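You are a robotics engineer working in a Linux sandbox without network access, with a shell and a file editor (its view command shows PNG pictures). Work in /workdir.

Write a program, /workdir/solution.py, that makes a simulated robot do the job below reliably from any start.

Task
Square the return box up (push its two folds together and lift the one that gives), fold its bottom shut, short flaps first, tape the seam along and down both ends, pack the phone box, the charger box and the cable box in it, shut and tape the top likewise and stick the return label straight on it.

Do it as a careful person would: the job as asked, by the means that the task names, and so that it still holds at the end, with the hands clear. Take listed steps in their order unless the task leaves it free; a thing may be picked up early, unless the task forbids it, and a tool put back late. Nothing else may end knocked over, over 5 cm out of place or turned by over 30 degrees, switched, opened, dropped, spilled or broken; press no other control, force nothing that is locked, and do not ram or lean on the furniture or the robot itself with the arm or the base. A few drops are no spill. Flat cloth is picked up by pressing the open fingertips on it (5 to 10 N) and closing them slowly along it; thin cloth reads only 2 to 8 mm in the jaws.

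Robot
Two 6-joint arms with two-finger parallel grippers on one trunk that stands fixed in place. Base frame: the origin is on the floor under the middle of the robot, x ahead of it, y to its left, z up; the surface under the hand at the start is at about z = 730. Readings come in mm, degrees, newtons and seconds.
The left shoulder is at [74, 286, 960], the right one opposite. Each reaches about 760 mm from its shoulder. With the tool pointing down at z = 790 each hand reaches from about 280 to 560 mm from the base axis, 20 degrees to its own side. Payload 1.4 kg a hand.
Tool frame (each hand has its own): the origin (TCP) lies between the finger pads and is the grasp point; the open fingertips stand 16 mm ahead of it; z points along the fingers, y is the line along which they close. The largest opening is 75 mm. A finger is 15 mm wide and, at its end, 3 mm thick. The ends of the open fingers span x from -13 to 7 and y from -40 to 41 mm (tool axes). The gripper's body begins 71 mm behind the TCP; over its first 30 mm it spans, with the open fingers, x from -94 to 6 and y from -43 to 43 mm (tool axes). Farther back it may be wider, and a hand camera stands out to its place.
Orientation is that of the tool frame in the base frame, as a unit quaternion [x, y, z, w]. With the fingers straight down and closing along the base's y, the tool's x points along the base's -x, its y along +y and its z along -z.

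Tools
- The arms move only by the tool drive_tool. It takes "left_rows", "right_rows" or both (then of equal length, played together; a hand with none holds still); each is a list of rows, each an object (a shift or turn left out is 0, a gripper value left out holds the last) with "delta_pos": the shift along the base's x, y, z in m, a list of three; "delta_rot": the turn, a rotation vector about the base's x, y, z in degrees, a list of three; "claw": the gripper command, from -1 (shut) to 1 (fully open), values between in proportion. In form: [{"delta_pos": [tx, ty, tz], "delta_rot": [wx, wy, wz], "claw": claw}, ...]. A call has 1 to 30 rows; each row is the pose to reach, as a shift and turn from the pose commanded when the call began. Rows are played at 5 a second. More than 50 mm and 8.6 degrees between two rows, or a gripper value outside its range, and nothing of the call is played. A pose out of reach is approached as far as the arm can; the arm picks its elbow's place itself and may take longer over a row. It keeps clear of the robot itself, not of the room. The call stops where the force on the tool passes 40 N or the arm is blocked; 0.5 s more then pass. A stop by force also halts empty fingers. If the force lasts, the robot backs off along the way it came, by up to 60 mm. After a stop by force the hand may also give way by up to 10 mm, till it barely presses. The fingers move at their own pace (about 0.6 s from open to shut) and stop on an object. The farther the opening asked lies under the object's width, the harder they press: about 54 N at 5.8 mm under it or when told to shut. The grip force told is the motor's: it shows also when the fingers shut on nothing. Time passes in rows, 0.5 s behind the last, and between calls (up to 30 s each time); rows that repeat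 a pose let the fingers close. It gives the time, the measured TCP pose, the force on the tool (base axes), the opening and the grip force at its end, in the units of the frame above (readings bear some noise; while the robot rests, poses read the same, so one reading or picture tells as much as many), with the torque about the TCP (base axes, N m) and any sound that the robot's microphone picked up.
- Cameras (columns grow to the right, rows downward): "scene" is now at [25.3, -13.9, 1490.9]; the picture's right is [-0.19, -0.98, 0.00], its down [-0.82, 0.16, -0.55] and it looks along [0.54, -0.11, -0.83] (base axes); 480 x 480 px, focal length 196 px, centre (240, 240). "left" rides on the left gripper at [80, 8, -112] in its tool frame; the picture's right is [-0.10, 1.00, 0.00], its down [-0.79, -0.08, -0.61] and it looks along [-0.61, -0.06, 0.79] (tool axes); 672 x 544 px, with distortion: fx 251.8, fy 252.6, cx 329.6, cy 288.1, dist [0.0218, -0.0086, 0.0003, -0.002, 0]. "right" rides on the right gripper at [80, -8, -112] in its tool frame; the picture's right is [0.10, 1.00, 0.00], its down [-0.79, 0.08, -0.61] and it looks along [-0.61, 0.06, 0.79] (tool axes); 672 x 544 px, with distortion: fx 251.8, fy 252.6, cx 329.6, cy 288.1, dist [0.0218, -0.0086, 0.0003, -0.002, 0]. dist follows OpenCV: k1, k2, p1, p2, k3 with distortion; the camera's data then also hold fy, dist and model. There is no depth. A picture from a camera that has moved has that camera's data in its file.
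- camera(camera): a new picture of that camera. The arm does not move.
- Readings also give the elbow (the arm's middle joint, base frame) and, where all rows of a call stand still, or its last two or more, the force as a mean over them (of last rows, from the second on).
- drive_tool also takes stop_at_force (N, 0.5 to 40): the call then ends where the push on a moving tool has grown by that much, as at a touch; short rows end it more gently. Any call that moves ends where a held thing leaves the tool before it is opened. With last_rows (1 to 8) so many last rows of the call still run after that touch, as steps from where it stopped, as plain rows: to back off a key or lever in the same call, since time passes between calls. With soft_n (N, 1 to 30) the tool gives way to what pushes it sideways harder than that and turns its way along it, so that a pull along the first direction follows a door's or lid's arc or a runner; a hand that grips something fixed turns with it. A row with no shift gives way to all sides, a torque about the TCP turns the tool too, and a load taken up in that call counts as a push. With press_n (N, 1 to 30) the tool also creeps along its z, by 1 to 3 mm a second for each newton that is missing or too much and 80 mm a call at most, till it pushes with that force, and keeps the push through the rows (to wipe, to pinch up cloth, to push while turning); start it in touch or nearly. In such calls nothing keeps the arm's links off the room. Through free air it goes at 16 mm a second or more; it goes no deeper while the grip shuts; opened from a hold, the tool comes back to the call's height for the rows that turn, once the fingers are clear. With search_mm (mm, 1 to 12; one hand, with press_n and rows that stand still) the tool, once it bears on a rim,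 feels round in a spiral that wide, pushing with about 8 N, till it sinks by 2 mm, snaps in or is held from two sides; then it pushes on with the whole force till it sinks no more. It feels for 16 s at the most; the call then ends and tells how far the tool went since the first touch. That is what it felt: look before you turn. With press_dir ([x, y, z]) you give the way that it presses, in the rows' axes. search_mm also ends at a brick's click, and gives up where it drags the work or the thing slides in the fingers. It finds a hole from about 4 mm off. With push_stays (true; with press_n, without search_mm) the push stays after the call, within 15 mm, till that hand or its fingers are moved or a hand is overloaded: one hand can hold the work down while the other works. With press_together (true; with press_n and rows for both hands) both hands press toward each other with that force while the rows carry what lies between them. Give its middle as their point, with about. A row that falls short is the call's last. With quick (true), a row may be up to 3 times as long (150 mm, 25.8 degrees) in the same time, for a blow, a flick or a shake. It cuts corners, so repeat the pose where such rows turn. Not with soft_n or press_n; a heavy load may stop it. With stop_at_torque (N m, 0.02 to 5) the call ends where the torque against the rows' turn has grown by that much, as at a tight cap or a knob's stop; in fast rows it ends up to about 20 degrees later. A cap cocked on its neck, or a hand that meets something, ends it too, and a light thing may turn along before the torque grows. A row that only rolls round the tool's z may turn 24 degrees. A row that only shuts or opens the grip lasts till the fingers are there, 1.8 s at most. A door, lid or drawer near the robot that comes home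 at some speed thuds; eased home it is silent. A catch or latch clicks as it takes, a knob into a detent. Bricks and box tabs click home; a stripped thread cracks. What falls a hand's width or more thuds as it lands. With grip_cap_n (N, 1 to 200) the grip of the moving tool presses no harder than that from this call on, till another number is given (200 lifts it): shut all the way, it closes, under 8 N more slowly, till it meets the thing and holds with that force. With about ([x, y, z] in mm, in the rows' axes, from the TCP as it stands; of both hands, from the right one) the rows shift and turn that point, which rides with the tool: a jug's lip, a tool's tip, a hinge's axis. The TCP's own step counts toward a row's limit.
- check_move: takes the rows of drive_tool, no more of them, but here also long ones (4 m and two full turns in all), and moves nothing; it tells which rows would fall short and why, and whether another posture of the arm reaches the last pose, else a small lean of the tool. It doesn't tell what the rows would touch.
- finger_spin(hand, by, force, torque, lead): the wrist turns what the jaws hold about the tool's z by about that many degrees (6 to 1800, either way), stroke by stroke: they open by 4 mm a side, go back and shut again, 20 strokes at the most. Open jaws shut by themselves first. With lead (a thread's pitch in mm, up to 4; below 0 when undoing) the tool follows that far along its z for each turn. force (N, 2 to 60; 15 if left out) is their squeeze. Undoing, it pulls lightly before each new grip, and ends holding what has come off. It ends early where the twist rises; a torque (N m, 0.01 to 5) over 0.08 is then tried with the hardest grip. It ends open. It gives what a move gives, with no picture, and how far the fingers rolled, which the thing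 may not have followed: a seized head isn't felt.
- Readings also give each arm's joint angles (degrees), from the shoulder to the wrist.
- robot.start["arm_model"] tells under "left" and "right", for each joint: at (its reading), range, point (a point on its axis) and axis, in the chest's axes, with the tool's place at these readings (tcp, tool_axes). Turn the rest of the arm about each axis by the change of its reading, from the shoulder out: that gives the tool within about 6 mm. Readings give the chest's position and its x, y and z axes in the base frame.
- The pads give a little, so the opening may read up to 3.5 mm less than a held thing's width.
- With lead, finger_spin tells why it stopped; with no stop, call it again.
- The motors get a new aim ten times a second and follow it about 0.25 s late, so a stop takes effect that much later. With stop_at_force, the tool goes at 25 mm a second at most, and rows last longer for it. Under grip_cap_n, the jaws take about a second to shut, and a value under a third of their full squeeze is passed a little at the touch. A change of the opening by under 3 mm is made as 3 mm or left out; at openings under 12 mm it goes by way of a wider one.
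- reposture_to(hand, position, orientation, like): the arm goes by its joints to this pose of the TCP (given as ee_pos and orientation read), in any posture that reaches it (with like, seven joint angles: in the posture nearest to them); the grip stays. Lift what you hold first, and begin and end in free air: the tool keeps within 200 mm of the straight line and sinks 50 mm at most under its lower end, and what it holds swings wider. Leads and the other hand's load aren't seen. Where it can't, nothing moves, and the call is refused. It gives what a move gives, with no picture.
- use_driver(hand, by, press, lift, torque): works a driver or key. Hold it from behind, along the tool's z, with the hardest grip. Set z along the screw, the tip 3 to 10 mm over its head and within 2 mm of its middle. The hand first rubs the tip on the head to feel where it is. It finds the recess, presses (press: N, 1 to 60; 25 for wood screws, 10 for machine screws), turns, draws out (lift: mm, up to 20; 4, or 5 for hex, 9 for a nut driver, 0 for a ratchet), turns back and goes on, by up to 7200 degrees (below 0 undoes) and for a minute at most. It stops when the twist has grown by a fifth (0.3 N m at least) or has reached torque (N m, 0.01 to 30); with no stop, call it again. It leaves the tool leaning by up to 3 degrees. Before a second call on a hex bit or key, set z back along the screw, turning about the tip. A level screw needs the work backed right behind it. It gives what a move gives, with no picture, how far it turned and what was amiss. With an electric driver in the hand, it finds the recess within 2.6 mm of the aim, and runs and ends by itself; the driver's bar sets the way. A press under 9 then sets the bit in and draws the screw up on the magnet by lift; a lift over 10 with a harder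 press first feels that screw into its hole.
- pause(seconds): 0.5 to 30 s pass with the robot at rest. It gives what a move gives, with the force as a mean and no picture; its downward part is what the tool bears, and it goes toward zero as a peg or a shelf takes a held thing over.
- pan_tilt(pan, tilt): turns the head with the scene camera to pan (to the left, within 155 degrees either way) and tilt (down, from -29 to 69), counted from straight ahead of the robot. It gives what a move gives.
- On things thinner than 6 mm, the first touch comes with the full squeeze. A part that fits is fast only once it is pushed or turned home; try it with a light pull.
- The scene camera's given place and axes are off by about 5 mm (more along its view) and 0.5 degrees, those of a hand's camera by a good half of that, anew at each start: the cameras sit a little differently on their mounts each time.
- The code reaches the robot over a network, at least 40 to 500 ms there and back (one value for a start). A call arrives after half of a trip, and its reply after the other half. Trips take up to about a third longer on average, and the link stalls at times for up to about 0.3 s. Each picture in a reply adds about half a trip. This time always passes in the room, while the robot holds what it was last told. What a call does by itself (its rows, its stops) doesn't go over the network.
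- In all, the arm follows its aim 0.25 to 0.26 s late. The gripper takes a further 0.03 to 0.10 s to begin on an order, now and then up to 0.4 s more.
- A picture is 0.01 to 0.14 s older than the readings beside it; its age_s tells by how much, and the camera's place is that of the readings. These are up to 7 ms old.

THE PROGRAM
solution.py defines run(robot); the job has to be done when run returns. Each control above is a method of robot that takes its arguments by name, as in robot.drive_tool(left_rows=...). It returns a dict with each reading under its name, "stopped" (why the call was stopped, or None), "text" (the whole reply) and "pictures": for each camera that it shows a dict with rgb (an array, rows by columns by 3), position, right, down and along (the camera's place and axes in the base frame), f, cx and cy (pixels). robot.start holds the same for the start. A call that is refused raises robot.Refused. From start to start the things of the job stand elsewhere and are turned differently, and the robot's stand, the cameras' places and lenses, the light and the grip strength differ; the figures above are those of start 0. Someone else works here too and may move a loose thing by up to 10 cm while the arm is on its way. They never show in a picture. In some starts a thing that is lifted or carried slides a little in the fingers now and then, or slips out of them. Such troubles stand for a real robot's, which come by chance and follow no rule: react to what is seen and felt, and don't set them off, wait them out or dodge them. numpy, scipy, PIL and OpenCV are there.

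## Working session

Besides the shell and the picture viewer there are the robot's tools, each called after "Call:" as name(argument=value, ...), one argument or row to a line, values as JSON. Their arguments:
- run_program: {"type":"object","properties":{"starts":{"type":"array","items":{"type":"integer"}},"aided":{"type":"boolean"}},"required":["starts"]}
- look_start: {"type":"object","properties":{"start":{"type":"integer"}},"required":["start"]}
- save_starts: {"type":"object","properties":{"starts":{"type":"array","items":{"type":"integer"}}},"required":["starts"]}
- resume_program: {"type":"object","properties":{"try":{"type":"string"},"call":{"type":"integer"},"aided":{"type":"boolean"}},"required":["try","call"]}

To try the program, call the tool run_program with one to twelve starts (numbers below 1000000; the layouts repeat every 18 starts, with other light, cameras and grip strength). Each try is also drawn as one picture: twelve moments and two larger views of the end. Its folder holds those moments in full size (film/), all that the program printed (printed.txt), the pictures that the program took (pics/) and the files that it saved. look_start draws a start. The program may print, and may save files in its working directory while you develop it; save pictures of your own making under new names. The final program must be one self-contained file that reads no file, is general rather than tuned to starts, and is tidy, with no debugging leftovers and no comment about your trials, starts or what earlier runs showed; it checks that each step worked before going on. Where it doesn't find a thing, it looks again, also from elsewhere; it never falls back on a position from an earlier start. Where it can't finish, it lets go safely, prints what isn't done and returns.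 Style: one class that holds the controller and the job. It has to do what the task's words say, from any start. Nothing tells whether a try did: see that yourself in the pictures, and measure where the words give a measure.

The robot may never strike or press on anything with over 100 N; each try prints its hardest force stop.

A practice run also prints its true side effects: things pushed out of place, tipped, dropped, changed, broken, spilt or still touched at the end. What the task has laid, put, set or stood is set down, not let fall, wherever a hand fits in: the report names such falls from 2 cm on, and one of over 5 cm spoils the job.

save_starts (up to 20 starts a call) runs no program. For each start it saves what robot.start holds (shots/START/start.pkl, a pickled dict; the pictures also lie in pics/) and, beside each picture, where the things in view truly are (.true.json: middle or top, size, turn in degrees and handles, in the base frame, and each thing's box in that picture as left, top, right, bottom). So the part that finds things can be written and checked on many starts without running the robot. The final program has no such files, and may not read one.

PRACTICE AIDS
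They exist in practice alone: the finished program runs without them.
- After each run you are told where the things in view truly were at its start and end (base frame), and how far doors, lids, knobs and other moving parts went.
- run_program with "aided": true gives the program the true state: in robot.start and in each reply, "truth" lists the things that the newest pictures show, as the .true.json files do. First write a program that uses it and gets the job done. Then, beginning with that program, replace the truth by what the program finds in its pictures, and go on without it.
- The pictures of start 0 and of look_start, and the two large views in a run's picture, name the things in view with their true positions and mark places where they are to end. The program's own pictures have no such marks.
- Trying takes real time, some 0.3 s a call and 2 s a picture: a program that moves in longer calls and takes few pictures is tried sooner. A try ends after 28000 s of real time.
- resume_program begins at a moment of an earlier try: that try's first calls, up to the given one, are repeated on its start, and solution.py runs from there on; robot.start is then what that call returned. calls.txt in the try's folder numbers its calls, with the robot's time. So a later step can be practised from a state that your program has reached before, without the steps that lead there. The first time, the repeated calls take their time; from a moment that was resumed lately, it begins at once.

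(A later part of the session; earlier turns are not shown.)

```bash
cd /workdir; cat dev/lib.py
```

```text
def flat(c):
    t = c.T["return box"]
    u = dirn(t["yaw"])
    m = np.array(t["centre"]) + 70 * u; m[2] = 730
    return m, u

def wait(c, s):
    c.now = c.robot.pause(seconds=s); c.calls += 1

def square(c, upto=125):
    m, u = flat(c)
    t = np.radians(56)
    RL = frame(-Z * np.cos(t) + u * np.sin(t), np.cross(u, Z))
    t = np.radians(48)
    RR = frame(-Z * np.cos(t) + Y * np.sin(t), -X)
    A, B, C = m - 165 * u, m + 25 * u + 4 * Z, m + 165 * u
    w = 6
    low = TIP + [0, -w / 2 * np.sign(RR[2, 1]), 0]
    up = TIP + [0, (w / 2 + 2) * np.sign(RR[2, 1]), 0]
    c.play({"left": c.line(c.aim["left"], *at(A - 20 * u + 40 * Z, RL), -1, n=4), "right": c.line(c.aim["right"], *at(C + 25 * u + 40 * Z, RR, low), w / 37.5 - 1, n=4)})
    c.both(at(A - 15 * u + 6 * Z, RL), at(C + 20 * u + 7 * Z, RR, low), step=15)
    c.both(at(A - 4 * u + 5 * Z, RL), at(C + 9 * u + 6 * Z, RR, low), step=6)
    c.both(at(A - 4 * u + 2 * Z, RL), at(C + 9 * u + 2 * Z, RR, low), step=6); c.show("touch")
    c.loads = {"left": [(TIP, -6 * u + 3 * Z)], "right": [(TIP, 6 * u + 1 * Z)]}
    c.both(c.aim["left"], c.aim["right"], n=4)
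    def push(a, F):
        p = B + 140 * (u * np.cos(np.radians(a)) + Z * np.sin(np.radians(a)))
        d = unit(p - A - 4 * Z)
        c.loads = {"left": [(TIP, -F * (d @ u) * u + 2.5 * Z)], "right": [(up, F * d)]}
        c.both(c.aim["left"], at(p, RR, up), step=10, n=3)
    for a, F in ((12, 10), (15, 14), (30, 12), (50, 7), (70, 5), (90, 4), (108, 4)):
        push(a, F)
        if a == 30:
            c.state("a%d" % a)
            if c.T["left wall"]["now"] < 10: return False
    arc = lambda a: at(B + 140 * (u * np.cos(np.radians(a)) + Z * np.sin(np.radians(a))), RR, up)
    c.loads = {"left": [], "right": [(up, 8 * Z)]}
    c.both(c.aim["left"], arc(110), n=4)
    c.go("left", c.aim["left"][0] - 100 * u + 10 * Z); c.by("left", -60 * u + 120 * Z)
    c.state("alone")
    for a, F in ((125, 6), (upto, 4), (125, 2), (105, 1), (95, 0)):
        c.loads["right"] = [(up, F * Z)]
        c.go("right", *arc(a), step=10, n=3)
        if a == upto: c.state("a%d" % a)
    c.by("right", 60 * u + 40 * Z, step=10)
    c.state("free")
    return True

def boxpose(c, tag="", cam="scene"):
    """centre and axes (u left->right, v bottom->top, w front->back) from a new picture's truth"""
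    old, c.T = c.T, {}
    c.snap(cam)
    T = c.T; c.T = {**old, **T}
    names = [n for n in LOCAL if n in T and "centre" in T[n]]
    if len(names) < 3:
        print(tag, "box not seen", names); return c.mem.get("box", (np.array([420, 0, 804.0]), np.array([-Y, X, Z]).T))
    A = np.array([LOCAL[n] for n in names], float); B = np.array([T[n]["pivot" if "flap" in n else "centre"] for n in names], float)
    while True:
        K = Rot.align_vectors(B - B.mean(0), A - A.mean(0))[0].as_matrix()
        m = B.mean(0) - K @ A.mean(0)
        e = np.linalg.norm(A @ K.T + m - B, axis=1)
        if e.max() < 14 or len(A) < 5: break
        A, B = np.delete(A, e.argmax(), 0), np.delete(B, e.argmax(), 0)
    g = lambda n: "%d" % round(T[n]["now"]) if n in T else "?"
    print(tag, "#%d" % c.calls, m.round(0), "u az %.0f el %.0f v %s" % (np.degrees(np.arctan2(K[1, 0], K[0, 0])), np.degrees(np.arcsin(K[2, 0])), K[:, 1].round(2)), "walls", g("left wall"), g("back wall"), g("right wall"),
          "bot lrfb", *[g(s + " bottom flap") for s in ("left", "right", "front", "back")], "top", *[g(s + " top flap") for s in ("left", "right", "front", "back")])
    c.mem["box"] = m, K
    return m, K

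def level(m, K):
    u = unit(K[:, 0] * [1, 1, 0])
    return np.r_[m[:2], 804.0], np.column_stack([u, np.cross(Z, u), Z])

def turnflat(c, goal, u2):
    m, u = flat(c)
    P = lambda m, u, z: [at(m + s * 110 * u + z * Z, frame(-Z - 0.2 * s * -Y + 0.15 * X, -X)) for h, s in zip(HANDS, (-1, 1))]
    a, b = P(m, u, 60)
    c.play({"left": c.arc("left", c.aim["left"], *a, -1), "right": c.arc("right", c.aim["right"], *b, -1)})
    c.both(*P(m, u, 12), step=15)
    c.loads = {h: [(TIP, 4 * Z)] for h in HANDS}
    c.both(*P(m, u, 11), n=4)
    c.both(*P(goal, u2, 11), step=8)
    c.loads = {h: [] for h in HANDS}
    c.both(*P(goal, u2, 70))
    c.state("turned")

def clampflip(c, m, u, to, u2=None, F=4, w=35, tau=24, d0=40, deg=90, lift=None, half=96):
    """squeeze the end walls at m (u from the left hand to the right) and turn by deg, near side up"""
    pt = np.array([-12.0, 0, 16])
    u2 = u if u2 is None else u2
    def hands(p, u, d, gap):
        t = np.radians(tau + max(0, gap - 25) * .5)
        dev = np.cos(np.radians(d)) * np.cross(Z, u) - np.sin(np.radians(d)) * Z
        return [at(p + s * (half + gap) * u, frame(-s * u * np.cos(t) + dev * np.sin(t), dev), pt) for s in (-1, 1)]
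    L, R = hands(m + 70 * Z, u, 80, 60)
    c.play({"left": c.arc("left", c.aim["left"], *L, w / 37.5 - 1), "right": c.arc("right", c.aim["right"], *R, w / 37.5 - 1)})
    c.both(*hands(m, u, d0, 20), step=25)
    c.both(*hands(m, u, d0, 5), step=8); c.show("near", point=pt)
    c.loads = {"left": [(pt, -F * u)], "right": [(pt, F * u)]}
    c.both(*hands(m, u, d0, 0), n=4); c.show("held", point=pt)
    boxpose(c, "held")
    top = (m + to) / 2; top[2] = lift or 730 + 148
    c.loads = {"left": [(pt, -F * u - .65 * Z)], "right": [(pt, F * u - .65 * Z)]}
    c.both(*hands(np.r_[m[:2], m[2] + 30], u, d0, 0), step=8); c.show("up", point=pt); boxpose(c, "up")
    for dz in (45, 60, 75):
        c.both(*hands(np.r_[m[:2], m[2] + dz], u, d0, 0), step=4); c.show("z%d" % dz, point=pt); boxpose(c)
    top = np.r_[m[:2], m[2] + 75]
    for k in (.08, .16, .3, .5, .7):
        c.both(*hands(top, u, d0 + deg * k, 0), step=5, turn=2, about=pt); c.show("k%.2f" % k, point=pt); boxpose(c)
    c.both(*hands(top, u2, d0 + deg * .9, 0), step=15, about=pt); c.show("turned", point=pt); boxpose(c, "turned")
    c.both(*hands(to, u2, d0 + deg, 0), step=8, about=pt); c.show("down", point=pt)
    c.loads = {h: [] for h in HANDS}
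    c.both(*hands(to, u2, d0 + deg, 2), n=4)
    c.both(*hands(to, u2, d0 + deg, 25), step=10)
    c.both(*hands(to + 30 * Z, u2, 80, 60))
    return boxpose(c, "flipped")

def tipup(c, m, K, to, yaw=0, h="right", t0=38, verbose=True, deep=116, skew=0):
    """pinch the upper near flap and tip the tube over its far edge"""
    u, v = K[:, 0], K[:, 1]
    def tool(t, v):
        t = np.radians(t)
        return frame(np.cos(t) * v - np.sin(t) * Z, np.cross(v, Z) * (1 if h == "right" else -1)) @ rot(Y, -skew)
    def hold(a):
        s = a / 90
        Ka = rot(Z, yaw * s) @ rot(-u, a) @ K
        ma = m + (np.r_[to, 0] - m) * s
        ma[2] = 730 + 116 * np.sin(np.radians(a)) + 74 * np.cos(np.radians(a))
        return ma + Ka @ [0, -104, 72], tool(np.clip(a, t0, 80), rot(Z, yaw * s) @ v)
    R = tool(t0, v)
    upw = R[:, 1] * np.sign(R[2, 1])
    edge = m + K @ [0, -116, 70]
    p = edge + 12 * R[:, 2] + 16 * upw
    c.swing(h, p - 45 * R[:, 2] + 10 * Z, R, 0.5)
    c.go(h, p, step=15); c.show("in", [h], np.zeros(3))
    if verbose: boxpose(c, "in")
    P = m + K @ [0, -104, 72] + [15, 0, 60]
    c.play({h: [(p + (P - p) * k / 8, R, 0.5 - 1.5 * k / 8) for k in range(1, 9)] + [(P, R, -1)] * 2}, grip_cap_n=40); c.show("grip", [h], np.zeros(3))
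    if verbose: boxpose(c, "held")
    c.loads[h] = [(np.array([0, 0, 50.0]), -1.3 * Z)]
    c.go(h, P + [20, 0, 55 if deep > 100 else 25], tool(t0 + 10, v), step=12)
    if verbose: boxpose(c, "hang")
    v2 = rot(Z, yaw) @ v
    foot = np.r_[to, 730] - 72 * v2
    rad, end = np.hypot(144, 104 + deep), np.degrees(np.arctan2(144, 104 + deep))
    arc = lambda a, dz=0: foot + rad * (np.sin(np.radians(a)) * v2 + np.cos(np.radians(a)) * Z) + dz * Z
    c.go(h, arc(6, 15), tool(78, v2), step=15, turn=4)
    if verbose: boxpose(c, "over")
    for a in np.linspace(6, end, 4):
        c.loads[h] = [(np.array([0, 0, 50.0]), -0.6 * Z)]
        c.go(h, arc(a), tool(80, v2), step=10)
        if verbose: boxpose(c, "a%d" % a)
    c.loads[h] = []
    c.grip(h, -0.3)
    c.go(h, c.aim[h][0] + 45 * Z - 10 * v2, tool(68, v2))
    c.go(h, c.aim[h][0] + [0, -150, 30]); c.park(h)
    return boxpose(c, "stood")

def standing(c, tag="box"):
    """middle, direction of the long walls (to the right), of the short walls (away) and the rim's height"""
    m, K = boxpose(c, tag)
    T = c.T
    ax = lambda *ns: next(np.array(T[n]["axis"]) * [1, 1, 0] for n in ns if n in T)
    e = "bottom" if K[2, 1] < 0 else "top"
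    u = unit(ax("back %s flap" % e, "front %s flap" % e)); w = unit(ax("right %s flap" % e, "left %s flap" % e))
    u, w = u * -np.sign(u[1]), w * np.sign(w[0])
    m = np.mean([T["%s %s flap" % (s, e)]["pivot"] for s in ("left", "right")], axis=0)
    if type(c.robot).__name__ == "Fake" and "expect_u" in c.mem: return c.mem["expect"], c.mem["expect_u"], np.cross(Z, c.mem["expect_u"])
    return m, u, w

def shorts(c, m, u, w, angles, rho=52, tilt=(45, 15), first=0):
    n = np.cross(w, Z)
    def hands(a, out=0):
        a = np.radians(a)
        P = []
        for s in (-1, 1):
            t = np.radians(tilt[s > 0])
            R = frame(-Z * np.cos(t) - s * n * np.sin(t), -w)
            d, nn = -s * n * np.sin(a) + Z * np.cos(a), s * n * np.cos(a) + Z * np.sin(a)
            P.append(at(m + s * 95 * u - 38 * w + rho * d + (6 + out) * nn, R))
        return P
    L, R = hands(0, 30)
    c.play({"left": c.arc("left", c.aim["left"], *L, -1), "right": c.arc("right", c.aim["right"], *R, -1)})
    a0 = first
    c.both(*hands(first, 3), step=10)
    for a, hold in angles:
        if hold < 0:
            a0 = a
            c.both(*hands(a, 3), step=15); boxpose(c, "back to %d" % a); continue
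        rows = [hands(k) for k in np.arange(a0, a + (.1 if a > a0 else -.1), 5 if a > a0 else -5)]
        c.play({h: [r[i] + (None,) for r in rows] for i, h in enumerate(HANDS)})
        if hold: wait(c, hold)
        c.show("a%d" % a, ["right"]); boxpose(c, "a%d" % a)
        a0 = a
    return hands

def flipped(t): return frame(-Z, X) @ rot(Y, t)
def default(t): return frame(-Z, -X) @ rot(Y, -t)
GRIP, ROLLER, GCOM = np.array([-48, -17, -4.]), np.array([140.5, -49.5, 0]), np.array([10, -5, 0.])

def gunpose(c):
    t = c.T["red tape gun"]
    if type(c.robot).__name__ == "Fake" and "gunexpect" in c.mem: return c.mem["gunexpect"]
    return np.array(t["centre"], float), rot(Z, t["yaw"])

def turngun(c, to, yaw, hold=default(20)):
    h = "right"
    g, G = gunpose(c)
    p, R = g + G @ GRIP, G @ hold
    c.swing(h, p + 90 * Z, R, 0.6)
    c.go(h, p, step=25)
    c.grip(h, -1, grip_cap_n=200)
    c.loads[h] = [(hold.T @ (GCOM - GRIP), -5.0 * Z)]
    c.go(h, p + 25 * Z, step=10, n=4)
    R = rot(Z, yaw) @ hold
    q = np.r_[to, p[2]]
    c.go(h, q + 25 * Z, R, turn=6)
    c.go(h, q + 2 * Z, step=10)
    c.loads[h] = []
    c.go(h, q, n=4)
    c.grip(h, 0.6)
    c.mem["gunexpect"] = q - rot(Z, yaw) @ GRIP, rot(Z, yaw)
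    c.go(h, q + 110 * Z)

def takegun(c, t=15):
    h = "right"
    g, G = gunpose(c)
    p, R = g + G @ GRIP, G @ flipped(t)
    c.swing(h, p + 100 * Z, R, 0.6)
    c.go(h, p, step=25)
    c.grip(h, -1, grip_cap_n=200)
    p1, R1 = c.pose(h)
    c.mem["gun"] = R1.T @ (g - p1), R1.T @ G
    c.loads[h] = [(gpoint(c, GCOM), -5.0 * Z)]
    c.go(h, p + 200 * Z, step=20)

def gpoint(c, a):
    return c.mem["gun"][0] + c.mem["gun"][1] @ a

def gunat(c, pos, th, d=Y):
    gz = np.cross(Z, d)
    gx = -(Z * np.cos(np.radians(th)) + d * np.sin(np.radians(th)))
    R = np.column_stack([gx, np.cross(gz, gx), gz]) @ c.mem["gun"][1].T
    return np.asarray(pos, float) - R @ gpoint(c, ROLLER), R

def gunshow(c, tag, d=Y):
    p, R = c.pose("right")
    G = R @ c.mem["gun"][1]
    print(tag, "roller", (p + R @ gpoint(c, ROLLER)).round(0), "th %.1f side %.1f" % (np.degrees(np.arctan2(-G[:, 0] @ d, -G[2, 0])), np.degrees(np.arcsin(G[2, 2]))),
          "F", (c.felt("right", gpoint(c, ROLLER))).round(1), "w", c.now["right_gripper_width"])

def guntruth(c):
    p, R = c.pose("right")
    t = c.T["red tape gun"]
    print("  gun off", (np.array(t["centre"]) - p - R @ gpoint(c, np.zeros(3))).round(0), "handle off", (np.array(t["handles"][0]) - p - R @ gpoint(c, np.array([-93, -16, 0.]))).round(0), [k for k in c.T if "tape" in k and "gun" not in k])

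def holdpose(m, u, w, s=-60, dz=2, tilt=42):
    t = np.radians(tilt)
    return at(m + s * u + (8 + dz) * Z, frame(u * np.sin(t) - Z * np.cos(t), -u), np.array([3., 0, 16]))

def pinchturn(c, m, u, w, k, upto=72, beta=25, rho=54, F=3):
    """the left hand pinches a long flap (k: -1 near, 1 far) at its left end and turns it in"""
    def hand(a, back=0):
        a, b = np.radians([a, beta])
        d = -k * w * np.sin(a) + Z * np.cos(a)
        R = frame(u * np.cos(b) - d * np.sin(b), -d)
        return m + 4 * Z + k * 72 * w - 86 * u + rho * d - back * R[:, 2], R
    h = "left"
    c.swing(h, *hand(0, 55), 0.2)
    c.go(h, *hand(0), step=20)
    c.grip(h, -1, 5, grip_cap_n=40)
    c.loads[h] = [(np.zeros(3), F * Z)]
    for a0, a1 in ((0, 30), (30, upto + 8)):
        c.play({h: [hand(a) + (None,) for a in np.linspace(a0, a1, 9)[1:]]}); c.show("a%d" % a1, [h]); boxpose(c)
    wait(c, 3)
    c.loads[h] = []
    c.play({h: [hand(a) + (None,) for a in np.linspace(upto + 8, 42, 6)[1:]]})
    c.grip(h, -0.5, 2)
    c.go(h, *hand(42, 55))

def holdshorts(c, m, u, w, dz):
    R = frame(-Z + 0.45 * w, -w)
    return at(m + 30 * w + dz * Z, R)

def roll(c, m, u, a, z, th, F=(0, 0), **kw):
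    """roller to a along the travel and z over the top, with the force F on it (along the travel, up)"""
    d = -u
    top = m + 6 * Z
    c.loads["right"] = [(gpoint(c, GCOM), -5.0 * Z), (gpoint(c, ROLLER), F[0] * d + F[1] * Z)]
    kw.setdefault("step", 10)
    return c.go("right", *gunat(c, top + a * d + z * Z, th, d), about=gpoint(c, ROLLER), **kw)

def rshow(c, m, u, tag):
    p, R = c.pose("right")
    G = R @ c.mem["gun"][1]
    r = p + R @ gpoint(c, ROLLER) - m - 6 * Z
    W = ik("right", *c.read("right")) - ik("right", *c.cmd["right"]) - c.defl("right", ik("right", p, R), p, R, [(gpoint(c, GCOM), -5.0 * Z)])
    q = ik("right", p, R)
    J = np.array([torque("right", q, p + R @ gpoint(c, ROLLER), e) for e in (-u, Z, np.cross(u, Z))]).T
    k = 1 / np.array([.5, .7, .7, .07, .07, .07])
    F = np.linalg.lstsq(J * k[:, None], np.radians(W) * STIFF * k, rcond=None)[0]
    print(tag, "a %.0f z %.0f side %.0f th %.0f" % (-r @ u, r[2], r @ np.cross(u, Z), np.degrees(np.arctan2(G[:, 0] @ u, -G[2, 0]))), "F", F.round(1), "w", c.now["right_gripper_width"])

def peek(c, h, cam, target, claw=1):
    best = max(((margin(h, *c.look_pose(h, np.array(cam, float), target, rot(np.array(target) - cam, r) @ Z, off)) - .1 * abs(r), r, off) for r in range(-90, 91, 15) for off in (-15, -5, 5, 15, 25)))
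    c.swing(h, *c.look_pose(h, np.array(cam, float), target, rot(np.array(target) - cam, best[1]) @ Z, best[2]), claw)

def holdlongs(c, m, u, w, F=18):
    c.by("left", -30 * u + 70 * Z)
    c.swing("left", *holdpose(m, u, w, s=-80, dz=85), 1)
    c.go("left", *holdpose(m, u, w, dz=60), step=20)
    c.go("left", *holdpose(m, u, w, dz=35), step=10)
    P = c.line(c.aim["left"], *holdpose(m, u, w), n=9)
    c.play({"left": [P[i][:2] + (1 - .85 * i / 8, [(TIP, 8 * (i + 1) / 9 * Z)]) for i in range(9)] + [P[-1][:2] + (k, [(TIP, f * Z)]) for k, f in ((.05, 9), (-.05, 10), (-.15, F))]})
    c.show("hold", ["left"]); print("  dp", np.linalg.norm(c.read("left")[0] - c.cmd["left"][0]))

def longs2(c, m, u, w, beta=25, rho=54):
    def hand(a, back=0):
        a, b = np.radians([a, beta])
        d = w * np.sin(a) + Z * np.cos(a)
        R = frame(u * np.cos(b) - d * np.sin(b), -d)
        return m + 4 * Z - 72 * w - 86 * u + rho * d - back * R[:, 2], R
    def far(a, out=0):
        R = frame(-Z + 0.6 * w, -w)
        out += 26 * np.tan(np.radians(max(0, 31 - a)))
        a = np.radians(a)
        d, n = -w * np.sin(a) + Z * np.cos(a), w * np.cos(a) + Z * np.sin(a)
        return at(m + 4 * Z + 72 * w + 15 * u + 44 * d + (3 + out) * n, R, np.array([6., 0, 16]))
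    h = "left"
    c.swing(h, *hand(0, 55), 0.2)
    c.go(h, *hand(0), step=20)
    c.grip(h, -1, 5, grip_cap_n=40)
    c.loads[h] = [(np.zeros(3), 3 * Z)]
    c.play({h: [hand(a) + (None,) for a in np.linspace(0, 80, 17)[1:]]}); c.show("near", [h]); boxpose(c)
    c.loads["right"] = []
    c.go("right", *holdshorts(c, m, u, w, 100), step=25)
    p, R = far(0, 14)
    c.go("right", p + 50 * Z, R, -1)
    c.go("right", p, step=25)
    c.play({"right": [far(a) + (None, [(TIP, 5 * min(1, a / 20) * (w * np.cos(np.radians(a)) + Z * np.sin(np.radians(a))))]) for a in np.linspace(0, 85, 18)]}); c.show("far"); boxpose(c)
    wait(c, 3)
    c.loads = {"left": [], "right": []}
    c.play({h: [hand(a) + (None,) for a in np.linspace(76, 42, 6)[1:]], "right": c.line(c.aim["right"], c.aim["right"][0] + 70 * Z, n=5)})
    c.grip(h, -0.5, 2)
    c.go(h, *hand(42, 55))

LOCAL = {"return box": (0, 0, -72), "back wall": (0, 0, 72), "left wall": (-97, 0, 0), "right wall": (97, 0, 0)}
for _e, _s in (("bottom", -1), ("top", 1)):
    LOCAL.update({"front %s flap" % _e: (0, 46 * _s, -72), "back %s flap" % _e: (0, 46 * _s, 72), "left %s flap" % _e: (-97, 42 * _s, 0), "right %s flap" % _e: (97, 42 * _s, 0)})


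def shorts2(c, m, u, w, rho=57, N=4.3, end="bottom"):
    v = np.cross(Z, u)
    fake = type(c.robot).__name__ == "Fake"
    def hand(s, a, out=0, side=-47, rho=rho, N=0, shift=0, lean=0.15):
        t = np.radians(np.interp(a, (15, 70), (80, 50)))
        a = np.radians(a)
        R = frame(u * np.sin(t) - Z * np.cos(t), -v) if s < 0 else frame(-Z + (0.45 if shift else lean) * v, -v)
        d, nn = -s * u * np.sin(a) + Z * np.cos(a), s * u * np.cos(a) + Z * np.sin(a)
        return at(m + (s * 95 - shift) * u + side * v + rho * d + (5 + out) * nn, R) + (1 if shift else -1, [(TIP, N * nn)])
    def fold(h, s, spans, **k):
        for a0, a1 in spans:
            A = np.arange(a0, a1 + 1, 5)
            o = HANDS[h == "left"]
            c.play({h: [hand(s, a, N=np.interp(a, (0, 25, 40, 65, 95), (0, 5, 6, 6, N)), **k) for a in A],
                    o: [c.aim[o] + (None, [(np.zeros(3), -s * u * np.interp(a, (0, 20, 45, 75), (0, 3.4, 3, 0)))]) for a in A]})
            c.show("a%d" % a1); boxpose(c)
    near = m - 72 * w
    m = near + 72 * v
    R = frame(-Z + 1.0 * u, -u)
    p = near - 45 * u + 58 * Z
    P = hand(1, 0, 22, lean=0.45)
    if c.T["right %s flap" % end]["now"] < 30:
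        c.play({"left": c.arc("left", c.aim["left"], p - 60 * R[:, 2] + 25 * Z, R, 0.2), "right": c.arc("right", c.aim["right"], P[0] + 50 * Z + 10 * u, P[1], -1)})
        c.go("left", p, step=20)
        c.grip("left", -1, 5, grip_cap_n=200)
        if c.now["left_gripper_width"] < 0.3 and not fake: return
        c.go("right", *hand(1, 0, 18)[:2], step=20)
        fold("right", 1, ((0, 50), (55, 105)))
        c.play({"right": [hand(1, a) for a in (100, 85, 70, 55)]})
        c.go("right", *hand(1, 0, -20, lean=0.35, rho=100)[:2])
        c.grip("left", 0, 3)
        c.by("left", -60 * R[:, 2] + 25 * Z)
        if not fake: m, u, w = standing(c)
        if c.T["right %s flap" % end]["now"] < 30 and not fake: return
    c.mark("one")
    near = m - 72 * w
    v = np.cross(Z, u)
    m = near + 72 * v
    R = frame(-Z + 0.3 * u, -u)
    p = near + 45 * u + 58 * Z
    P = hand(-1, 0, 25)
    c.play({"left": c.line(c.aim["left"], P[0] + 50 * Z, P[1], -1), "right": c.line(c.aim["right"], p + 60 * Z, R, 0.2)})
    c.both(P[:2], (p, R), step=20)
    c.grip("right", -1, 5)
    fold("left", -1, ((0, 25), (30, 50), (55, 100)), side=-50)
    c.play({"left": [hand(-1, 100, rho=r, N=N * rho / r) for r in (50, 44, 38)]})
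    c.grip("right", 0, 3)
    c.by("right", 55 * Z)
    if not fake: m, u, w = standing(c)
    v = np.cross(Z, u)
    P = hand(1, 30, 10, 30, shift=38)
    c.go("right", P[0] + 45 * Z, P[1], 1)
    c.play({"right": [hand(1, a, side=30, shift=38, N=N * np.interp(a, (50, 100), (0, .8))) for a in np.arange(35, 101, 5)]})
    c.loads["left"] = []; c.loads["right"] = [(TIP, 1.6 * N * Z)]
    c.both((c.aim["left"][0] - 60 * u + 70 * Z, c.aim["left"][1]), holdshorts(c, m, u, w, -2), step=15); c.show("held", ["right"]); boxpose(c, "held")

def longs2(c, m, u, w, k, to=None, az=None, beta=18, rho=54, between=None):
    """pinch-turn one long flap, then drag the box by it"""
    def hand(a, back=0, m=m, u=u):
        w = np.cross(Z, u)
        a, b = np.radians([a, beta])
        d = -k * w * np.sin(a) + Z * np.cos(a)
        R = frame(u * np.cos(b) - d * np.sin(b), -d)
        return m + 4 * Z + k * 72 * w - 89 * u + rho * d - back * R[:, 2], R
    h = "left"
    c.loads[h] = []
    c.swing(h, *hand(0, 55), 0.2)
    c.go(h, *hand(0), step=20)
    c.grip(h, -1, 5, grip_cap_n=200)
    c.loads[h] = [(np.zeros(3), 3 * Z)]
    c.play({h: [hand(a) + (None,) for a in np.linspace(0, 76, 17)[1:]]}); c.show("turned", [h]); boxpose(c)
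    if between: between()
    else: wait(c, 3)
    c.loads[h] = []
    c.play({h: [hand(a) + (None,) for a in np.linspace(76, 42, 6)[1:]]})
    m2, u2 = (np.r_[to, m[2]], dirn(az)) if to else (m, u)
    c.go(h, *hand(42, 0, m2, u2), step=10, turn=3)
    c.grip(h, -0.4, 2)
    c.go(h, *hand(42, 55, m2, u2))
    c.mem["expect"] = m2; c.mem["expect_u"] = u2

def tape(c, m, u, w, part):
    if part == 0:
        roll(c, m, u, -135, -55, -20, step=25)
        roll(c, m, u, -113, -57, -20, step=5); rshow(c, m, u, "touch")
        roll(c, m, u, -112, -57, -20, (-4.5, 0), n=6); rshow(c, m, u, "press")
        roll(c, m, u, -112, -30, -20, (-4.5, -2)); rshow(c, m, u, "up")
        roll(c, m, u, -112, 0, -20, (-4.5, -2)); rshow(c, m, u, "up"); boxpose(c)
        roll(c, m, u, -106, 15, -20, (-2, -2), n=3)
        roll(c, m, u, -85, 16, -20, (0, 0), n=3); rshow(c, m, u, "corner")
        roll(c, m, u, -75, 13, -15, (0, 5), n=3); rshow(c, m, u, "down")
        roll(c, m, u, -40, 13, -10, (0, 6))
        roll(c, m, u, 0, 13, -5, (0, 7)); rshow(c, m, u, "top"); boxpose(c)
    if part == 1:
        c.loads["left"] = []
        c.grip("left", None, 6)
        c.by("left", -30 * u + 30 * Z)
        taz = np.degrees(np.arctan2(u[1], u[0])) - 40
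        R = frame(dirn(taz) * np.sin(np.radians(55)) - Z * np.cos(np.radians(55)), -dirn(taz)) @ rot(Z, -30)
        p = m + 6 * Z - 40 * u + 52 * w
        c.go("left", *at(p + 35 * Z - 20 * u, R), -1)
        c.go("left", *at(p + 4 * Z, R), step=10)
        for F in (5, 9):
            c.play({"left": [at(p, R) + (None, [(TIP, F * Z)])]})
        c.show("hold2", ["left"]); boxpose(c)
        roll(c, m, u, 45, 13, 15, (0, 6))
        roll(c, m, u, 85, 13, 35, (0, 5)); rshow(c, m, u, "top"); boxpose(c)
    if part == 2:
        roll(c, m, u, 100, 13, 37, (0, 2), n=3); rshow(c, m, u, "edge")
        roll(c, m, u, 112, 4, 37, (0, 0), n=3); rshow(c, m, u, "round")
        c.play({"left": [c.aim["left"] + (None, [(TIP, 11 * Z + 2 * u)])]})
        roll(c, m, u, 111, -14, 42, (3, 0), n=3); rshow(c, m, u, "round")
        roll(c, m, u, 110, -20, 46, (6.5, 0), n=3); rshow(c, m, u, "wall"); boxpose(c)
        roll(c, m, u, 110, -40, 50, (6.5, 0), step=6); rshow(c, m, u, "wall")
        roll(c, m, u, 110, -62, 50, (6.5, 0), step=6); rshow(c, m, u, "wall"); boxpose(c)
        for th in (44, 38, 32):
            roll(c, m, u, 110, -62, th, (6.5, 0), turn=3); rshow(c, m, u, "cut")
            if "snap" in c.now.get("heard", ""): break
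        roll(c, m, u, 135, -55, 32, n=4)
        roll(c, m, u, 125, 50, 15); boxpose(c)

def putgun(c, g, G):
    h = "right"
    R = G @ c.mem["gun"][1].T
    p = g - R @ c.mem["gun"][0]
    c.loads[h] = [(gpoint(c, GCOM), -5.0 * Z)]
    c.swing(h, p + 200 * Z, R)
    c.go(h, p + 25 * Z, step=25)
    c.go(h, p + 2 * Z, step=8)
    c.loads[h] = []
    c.go(h, p, n=4)
    c.grip(h, 0.6)
    c.go(h, p + 110 * Z)

def pivot(c, m, u, w, to, az, F=5.0):
    """hang the bottom-up box between two fingertips so that it swings onto its far wall"""
    def hands(p, u, gap, load=0, bear=0):
        w = np.cross(Z, u)
        t = np.radians(74)
        RL = frame(u * np.sin(t) - Z * np.cos(t), -u)
        RR = frame(unit(w - Z) - 0.7 * u, -w - Z + 0.15 * u)
        a, b = np.array([-11., 0, 16]), np.array([-3., 37.5 * np.sign(RR[:, 1] @ u), 16])
        return {"left": at(p - (99 + gap) * u, RL, a) + (-1, [(a, -load * u - bear * Z)]),
                "right": at(p + (99 + gap) * u - 1.2 * max(0, gap - 8) * unit(w - Z), RR, b) + (1, [(b, load * u - bear * Z)])}
    def run(rows):
        c.play({h: [r[h] for r in rows] for h in HANDS})
    p0 = np.r_[(m - 55 * w)[:2], 832]
    H = hands(p0 + 60 * Z, u, 55)
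    c.play({h: c.arc(h, c.aim[h], *H[h][:3]) for h in HANDS})
    run([hands(p0 + z * Z, u, g) for z, g in ((40, 45), (20, 35), (0, 25), (0, 15), (0, 8), (0, 2))])
    c.show("near")
    run([hands(p0, u, 0, F * k / 6) for k in range(1, 7)]); c.show("held"); boxpose(c, "held")
    p1, u1 = np.r_[to, 730 + 130], dirn(az)
    def stage(k, z):
        p = p0 + (p1 - p0) * k; p[2] = z
        return hands(p, unit(u + (u1 - u) * k), 0, F, 0.65)
    path = lambda k: stage(k, np.interp(k, (0, .25, .5, .75, 1), (832, 872, 899, 912, 909)))
    for k0 in (0, .25, .5, .75):
        run([path(k) for k in np.linspace(k0, k0 + .25, 5)[1:]]); c.show("k%.2f" % k0); boxpose(c)
    for z0, z1 in ((909, 880), (880, 858)):
        run([stage(1, z) for z in np.linspace(z0, z1, 5)[1:]]); boxpose(c)
    run([hands(p1, u1, 0, F * k / 4) for k in (3, 2, 1, 0)] + [hands(p1, u1, 15), hands(p1 + 30 * Z, u1, 30), hands(p1 + 70 * Z, u1, 45)])
    return boxpose(c, "lying")


def pack(c, name, m, u, w):
    h = "left"
    t = c.T[name]
    k, pitch, off, a, b, floor = {"phone box": (0, 16, 24, 0, 0, 738), "charger box": (1, 0, 16, -29, -10, 768), "cable box": (1, 0, 22, 29, -5, 768)}[name]
    size = t["size"]
    def tool(x): return frame(-Z, x) @ rot(Y, pitch)
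    def hand(p, x, z): return np.r_[(p + off * x)[:2], z + size[2] - 14 + 16 * np.cos(np.radians(pitch))], tool(x)
    p0 = np.array(t["centre"], float)
    x0 = max((s * dirn(t["yaw"]) for s in (1, -1)), key=lambda x: min(margin(h, *hand(p0, x, z)) for z in (730, 830)))
    p1 = m + a * u + b * w
    x1 = -w if k else max((u, -u), key=lambda x: min(margin(h, *hand(p1, x, z)) for z in (740, 910)))
    c.swing(h, *hand(p0, x0, 905), 1)
    c.go(h, *hand(p0, x0, 770))
    c.go(h, *hand(p0, x0, 730), step=20)
    c.grip(h, -1, 6, grip_cap_n=20); c.show(name, [h])
    c.go(h, *hand(p0, x0, 905))
    c.loads[h] = [(np.array([-off, 0, 0.]), -(2 if k == 0 else .8) * Z)]
    mid = unit(x0 + x1)
    c.swing(h, *hand(p1, x1, 912)); c.show("over", [h]); c.snap(h)
    c.go(h, *hand(p1, x1, floor + 40), step=20); c.snap(h)
    c.go(h, *hand(p1, x1, floor + 3), step=10); c.show("in", [h])
    c.loads[h] = []
    c.grip(h, (size[1] + 8) / 37.5 - 1, 3)
    c.go(h, *hand(p1, x1, 905), step=25)
    c.snap(h)
    mm, K = boxpose(c, "packed")
    q = np.array(c.T[name]["centre"]) - np.r_[mm[:2], 738]
    print(name, "at", (np.array([u, w, Z]) @ q).round(0), c.T[name]["yaw"], c.T[name].get("tilt"))

def dragbox(c, m, u, to, az):
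    h = "left"
    def hand(m, u):
        return m - 80 * np.cross(Z, u) - 45 * u + 58 * Z, frame(-Z + 0.9 * u + 0.2 * np.cross(Z, u), -u)
    p, R = hand(m, u)
    c.swing(h, p - 60 * R[:, 2] + 50 * Z, R, 0.2)
    c.go(h, p - 50 * R[:, 2] + 10 * Z)
    c.go(h, p, step=20)
    c.grip(h, -1, 5, grip_cap_n=200); c.show("pinch", [h])
    m2, u2 = np.r_[to, m[2]], dirn(az)
    c.play({h: [hand(m + (m2 - m) * k, unit(u + (u2 - u) * k)) + (None,) for k in np.linspace(0, 1, 20)]})
    c.grip(h, 0, 3)
    p, R = hand(m2, u2)
    c.go(h, p - 60 * R[:, 2] + 25 * Z)
    c.mem["expect"] = m2; c.mem["expect_u"] = u2

def shove(c, m, u, to, az):
    h = "right"
    def hand(m, u, z):
        return at(m + (6 + z) * Z, frame(-Z + 0.15 * X, -np.cross(Z, u)))
    c.swing(h, *hand(m, u, 60), 1)
    c.go(h, *hand(m, u, 4), step=20)
    c.loads[h] = [(TIP, 4 * Z)]
    c.go(h, *hand(m, u, 0), n=4)
    m2, u2 = np.r_[to, m[2]], dirn(az)
    c.loads[h] = [(TIP, 4 * Z - 2 * unit(m2 - m))]
    c.go(h, *hand(m2, u2, 0), step=10)
    c.loads[h] = []
    c.go(h, *hand(m2, u2, 0), n=3)
    c.go(h, *hand(m2, u2, 80))
    c.mem["expect"] = m2; c.mem["expect_u"] = u2

def labeltool(d, pitch, side=1):
    z = d * np.cos(np.radians(pitch)) - Z * np.sin(np.radians(pitch))
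    return frame(z, side * np.cross(Z, d))

def labelshow(c, tag):
    t = c.T["return label"]
    p, R = c.pose("left")
    print(tag, {k: v for k, v in t.items() if k not in ("name", "box")}, "in tool", (R.T @ (np.array(t["centre"]) - p)).round(0), "w", c.now["left_gripper_width"], "F", c.felt("left").round(1))
```

```bash
cd /workdir; cat dev/ctl2.py | head -230
```

```text
import pickle
OFFS = {7: {"left": [-0.86, 0.79, -2.13, 2.96, -1.07, -1.13], "right": [-0.38, -0.22, -0.5, 0.79, -0.41, -0.2]},
        6: {"left": [0.98, 1.17, -1.16, 1.09, 2.32, 0.89], "right": [-0.71, 1.89, -2.24, 3.15, 0.55, 0.77]}}
TIP = np.array([-3.0, 0, 16])


def fk(h, q):
    return fk_points(h, q)[4:]


def blend(a, b, t):
    return a[0] + (b[0] - a[0]) * t, Rot.from_rotvec(np.radians(rotvec(b[1] @ a[1].T)) * t).as_matrix() @ a[1]


def at(p, R, point=TIP):
    return np.asarray(p, float) - R @ point, R


def dirn(az, el=0.0):
    az, el = np.radians([az, el])
    return np.array([np.cos(az) * np.cos(el), np.sin(az) * np.cos(el), np.sin(el)])


class Ctl:
    def __init__(self, robot, start=7, resume=None):
        self.robot = robot
        self.now = robot.start
        self.off = {h: np.array(OFFS[start][h]) for h in HANDS}
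        self.T = {}
        self.log = []
        self.mem = {}
        self.calls = 0
        self.bias = {h: np.zeros(6) for h in HANDS}
        self.loads = {h: [] for h in HANDS}
        self.had = {h: [] for h in HANDS}
        self.marks = {}
        if resume:
            self.__dict__.update(pickle.load(open("/workdir/runs/%s/marks.pkl" % resume[0], "rb"))[resume[1]])
            if type(robot).__name__ == "Fake":
                robot.fake(self)
        else:
            self.cmd = {h: (self.read(h)[0], DOWN) for h in HANDS}
            self.aim = {h: self.pose(h) for h in HANDS}
            self.note(robot.start)

    def mark(self, name):
        import copy
        self.marks[name] = copy.deepcopy({k: getattr(self, k) for k in ("now", "T", "mem", "calls", "bias", "loads", "had", "cmd", "aim")})
        print("MARK", name, "call", self.calls)

    def dump(self):
        pickle.dump(self.log, open("log.pkl", "wb"))
        pickle.dump(self.marks, open("marks.pkl", "wb"))

    def defl(self, h, q, p, R, loads):
        return np.degrees(sum((torque(h, q, p + R @ a, np.asarray(F, float)) for a, F in loads), np.zeros(6)) / STIFF)

    def settle(self, h, n=2, gain=1.0):
        for _ in range(n):
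            self.bias[h] = self.bias[h] + gain * (ik(h, *self.aim[h]) - ik(h, *self.pose(h)))
            self.play({h: [self.aim[h] + (None,)] * 2})

    def note(self, r):
        for t in r.get("truth", []):
            self.T[t["name"].replace("return box ", "")] = t

    def read(self, h):
        return np.array(self.now[h + "_ee_pos"], float), Rot.from_quat(self.now[h + "_orientation"]).as_matrix()

    def pose(self, h):
        return fk(h, ik(h, *self.read(h)) + self.off[h])

    def force(self, h):
        return np.array(self.now[h + "_contact_force"], float)

    def felt(self, h, point=TIP):
        """force on the point, from the joints' give"""
        q = ik(h, *self.read(h)); p, R = self.read(h)
        dq = np.radians(q - ik(h, *self.cmd[h]))
        J = np.array([torque(h, q, p + R @ point, e) for e in np.eye(3)]).T
        w = 1 / np.array([.5, .7, .7, .07, .07, .07])
        return np.linalg.lstsq(J * w[:, None], dq * STIFF * w, rcond=None)[0]

    def play(self, paths, **kw):
        n = max(len(v) for v in paths.values())
        paths = {h: v + [v[-1]] * (n - len(v)) for h, v in paths.items()}
        conv = {}
        for h, v in paths.items():
            conv[h] = []
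            for k, row in enumerate(v):
                p, R, c = row[:3]
                q = ik(h, p, R)
                if q is None or margin(h, p, R) < -1:
                    raise RuntimeError("out of reach %s %s %s" % (h, p, q))
                t = min(1.0, (k + 1) / min(n, 4))
                d = self.defl(h, q, p, R, row[3]) if len(row) > 3 else t * self.defl(h, q, p, R, self.loads[h]) + (1 - t) * self.defl(h, q, p, R, self.had[h])
                conv[h].append(fk(h, q - self.off[h] + self.bias[h] - d) + (c,))
            if len(v[-1]) > 3:
                self.loads[h] = v[-1][3]
            self.had[h] = list(self.loads[h])
        fine = {h: [] for h in conv}
        for k in range(n):
            prev = {h: v[k - 1] if k else self.cmd[h] for h, v in conv.items()}
            m = int(max(max(np.linalg.norm(v[k][0] - prev[h][0]) / 48, np.linalg.norm(rotvec(v[k][1] @ prev[h][1].T)) / 8.3) for h, v in conv.items())) + 1
            for h, v in conv.items():
                fine[h] += [blend(prev[h], v[k], (j + 1) / m) + (v[k][2],) for j in range(m)]
        for i in range(0, len(fine[h]), 30):
            args = {}
            for h, v in fine.items():
                p0, R0 = self.cmd[h]
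                rows = []
                for p, R, c in v[i:i + 30]:
                    row = {"delta_pos": ((p - p0) / 1000).tolist(), "delta_rot": rotvec(R @ R0.T).tolist()}
                    if c is not None:
                        row["claw"] = float(c)
                    rows.append(row)
                args[h + "_rows"] = rows
            self.now = self.robot.drive_tool(**args, **kw)
            self.calls += 1
            for h, v in fine.items():
                self.cmd[h] = v[i:i + 30][-1][:2]
            self.log.append(({h: ik(h, *self.cmd[h]) for h in HANDS}, {k: v for k, v in self.now.items() if k not in ("pictures", "truth")}))
            extra = [l for l in self.now["text"].split("\n") if l.split(":")[0] not in self.now]
            if extra:
                print("TEXT", extra)
            for k in self.now:
                if "sound" in k or "heard" in k or "out of reach" in k:
                    print(k, self.now[k])
            if self.now["stopped"]:
                for h in HANDS:
                    self.cmd[h] = self.read(h)
                    self.aim[h] = self.pose(h)
                    self.loads[h] = []; self.had[h] = []
                raise RuntimeError("STOPPED " + self.now["stopped"])
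        for h in paths:
            self.aim[h] = paths[h][-1][:2]
            if np.linalg.norm(self.read(h)[0] - self.cmd[h][0]) > 22 and np.linalg.norm(self.force(h)) < 4 and not self.loads[h]:
                raise RuntimeError("fell short %s at %s wanted %s" % (h, self.read(h)[0], self.cmd[h][0]))
        return True

    def line(self, start, p, R=None, claw=None, step=40.0, turn=7.0, n=1, about=np.zeros(3)):
        p0, R0 = start[:2]
        p = np.asarray(p, float)
        R = R0 if R is None else R
        w = rotvec(R @ R0.T)
        n = max(n, int(np.ceil(max(np.linalg.norm(p - p0) / step, np.linalg.norm(w) / turn))))
        a0, a1 = p0 + R0 @ about, p + R @ about
        out = []
        for k in range(1, n + 1):
            Rk = Rot.from_rotvec(np.radians(w) * k / n).as_matrix() @ R0
            out.append((a0 + (a1 - a0) * k / n - Rk @ about, Rk, claw))
        return out

    def arc(self, h, start, p, R, claw=None, step=42.0):
        q0, q1 = ik(h, *start[:2]), ik(h, p, R)
        if q1 is None:
            raise RuntimeError("out of reach %s %s" % (h, p))
        n = 1
        while True:
            P = [fk(h, q0 + (q1 - q0) * k / n) for k in range(n + 1)]
            if all(np.linalg.norm(a[0] - b[0]) < step and np.linalg.norm(rotvec(a[1] @ b[1].T)) < 7.5 for a, b in zip(P, P[1:])):
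                return [x + (claw,) for x in P[1:]]
            n += 1

    def go(self, h, p, R=None, claw=None, step=40.0, turn=7.0, n=1, about=np.zeros(3), **kw):
        return self.play({h: self.line(self.aim[h], p, R, claw, step, turn, n, about)}, **kw)

    def by(self, h, d, **kw):
        return self.go(h, self.aim[h][0] + d, **kw)

    def both(self, L, R, claw=None, step=40.0, turn=7.0, n=1, about=np.zeros(3), **kw):
        n = max(len(self.line(self.aim[h], *t, step=step, turn=turn, n=n)) for h, t in zip(HANDS, (L, R)))
        return self.play({h: self.line(self.aim[h], *t, claw, step, turn, n, about) for h, t in zip(HANDS, (L, R))}, **kw)

    def swing(self, h, p, R, claw=None, step=42.0):
        return self.play({h: self.arc(h, self.aim[h], np.asarray(p, float), R, claw, step)})

    def grip(self, h, claw, n=4, **kw):
        return self.play({h: [self.aim[h] + (claw,)] * n}, **kw)

    def show(self, tag, hands=HANDS, point=TIP):
        for h in hands:
            p, R = self.pose(h)
            a = self.aim[h]
            print(tag, h[0], (p + R @ point).round(0), "err", (p + R @ point - a[0] - a[1] @ point).round(0), "F", self.felt(h, point).round(1), "w", self.now[h + "_gripper_width"])

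    def look_pose(self, h, cam, target, up=Z, off=20):
        R = frame(np.array(target, float) - cam, -np.asarray(up, float)) @ rot(Y, off)
        return np.array(cam, float) - R @ [80, 8 if h == "left" else -8, -112], R

    def snap(self, name):
        r = self.robot.camera(camera=name)
        self.calls += 1
        self.note(r)
        return r

    def state(self, tag="", cam="scene"):
        old, self.T = self.T, {}
        self.snap(cam)
        g = lambda n: "%s" % int(self.T[n]["now"]) if n in self.T else "?"
        b = self.T.get("inside", {})
        f = self.T.get("return box", {})
        print(tag, "#%d" % self.calls, "in", b.get("top"), b.get("yaw"), "front", f.get("centre"), f.get("yaw"), f.get("tilt"), "walls", g("left wall"), g("back wall"), g("right wall"),
              "bot lrfb", *[g(s + " bottom flap") for s in ("left", "right", "front", "back")], "top", *[g(s + " top flap") for s in ("left", "right", "front", "back")])
        self.T = {**old, **self.T}

    def park(self, h):
        s = 1 if h == "left" else -1
        p = np.array([300, 380 * s, 1000.0])
        self.swing(h, p, radial(h, p, 170))

    def best(self, h, p, z, xs):
        """the roll with the most room"""
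        return max((frame(z, x) for x in xs), key=lambda R: margin(h, *at(p, R)))


def run(robot):
    c = Ctl(robot, START, RESUME)
    try:
        go(c, robot)
    except RuntimeError as e:
        if type(robot).__name__ == "Fake": raise
        import traceback
        print("ERR", e, [f.lineno for f in traceback.extract_tb(e.__traceback__)])
    finally:
        c.dump()
```

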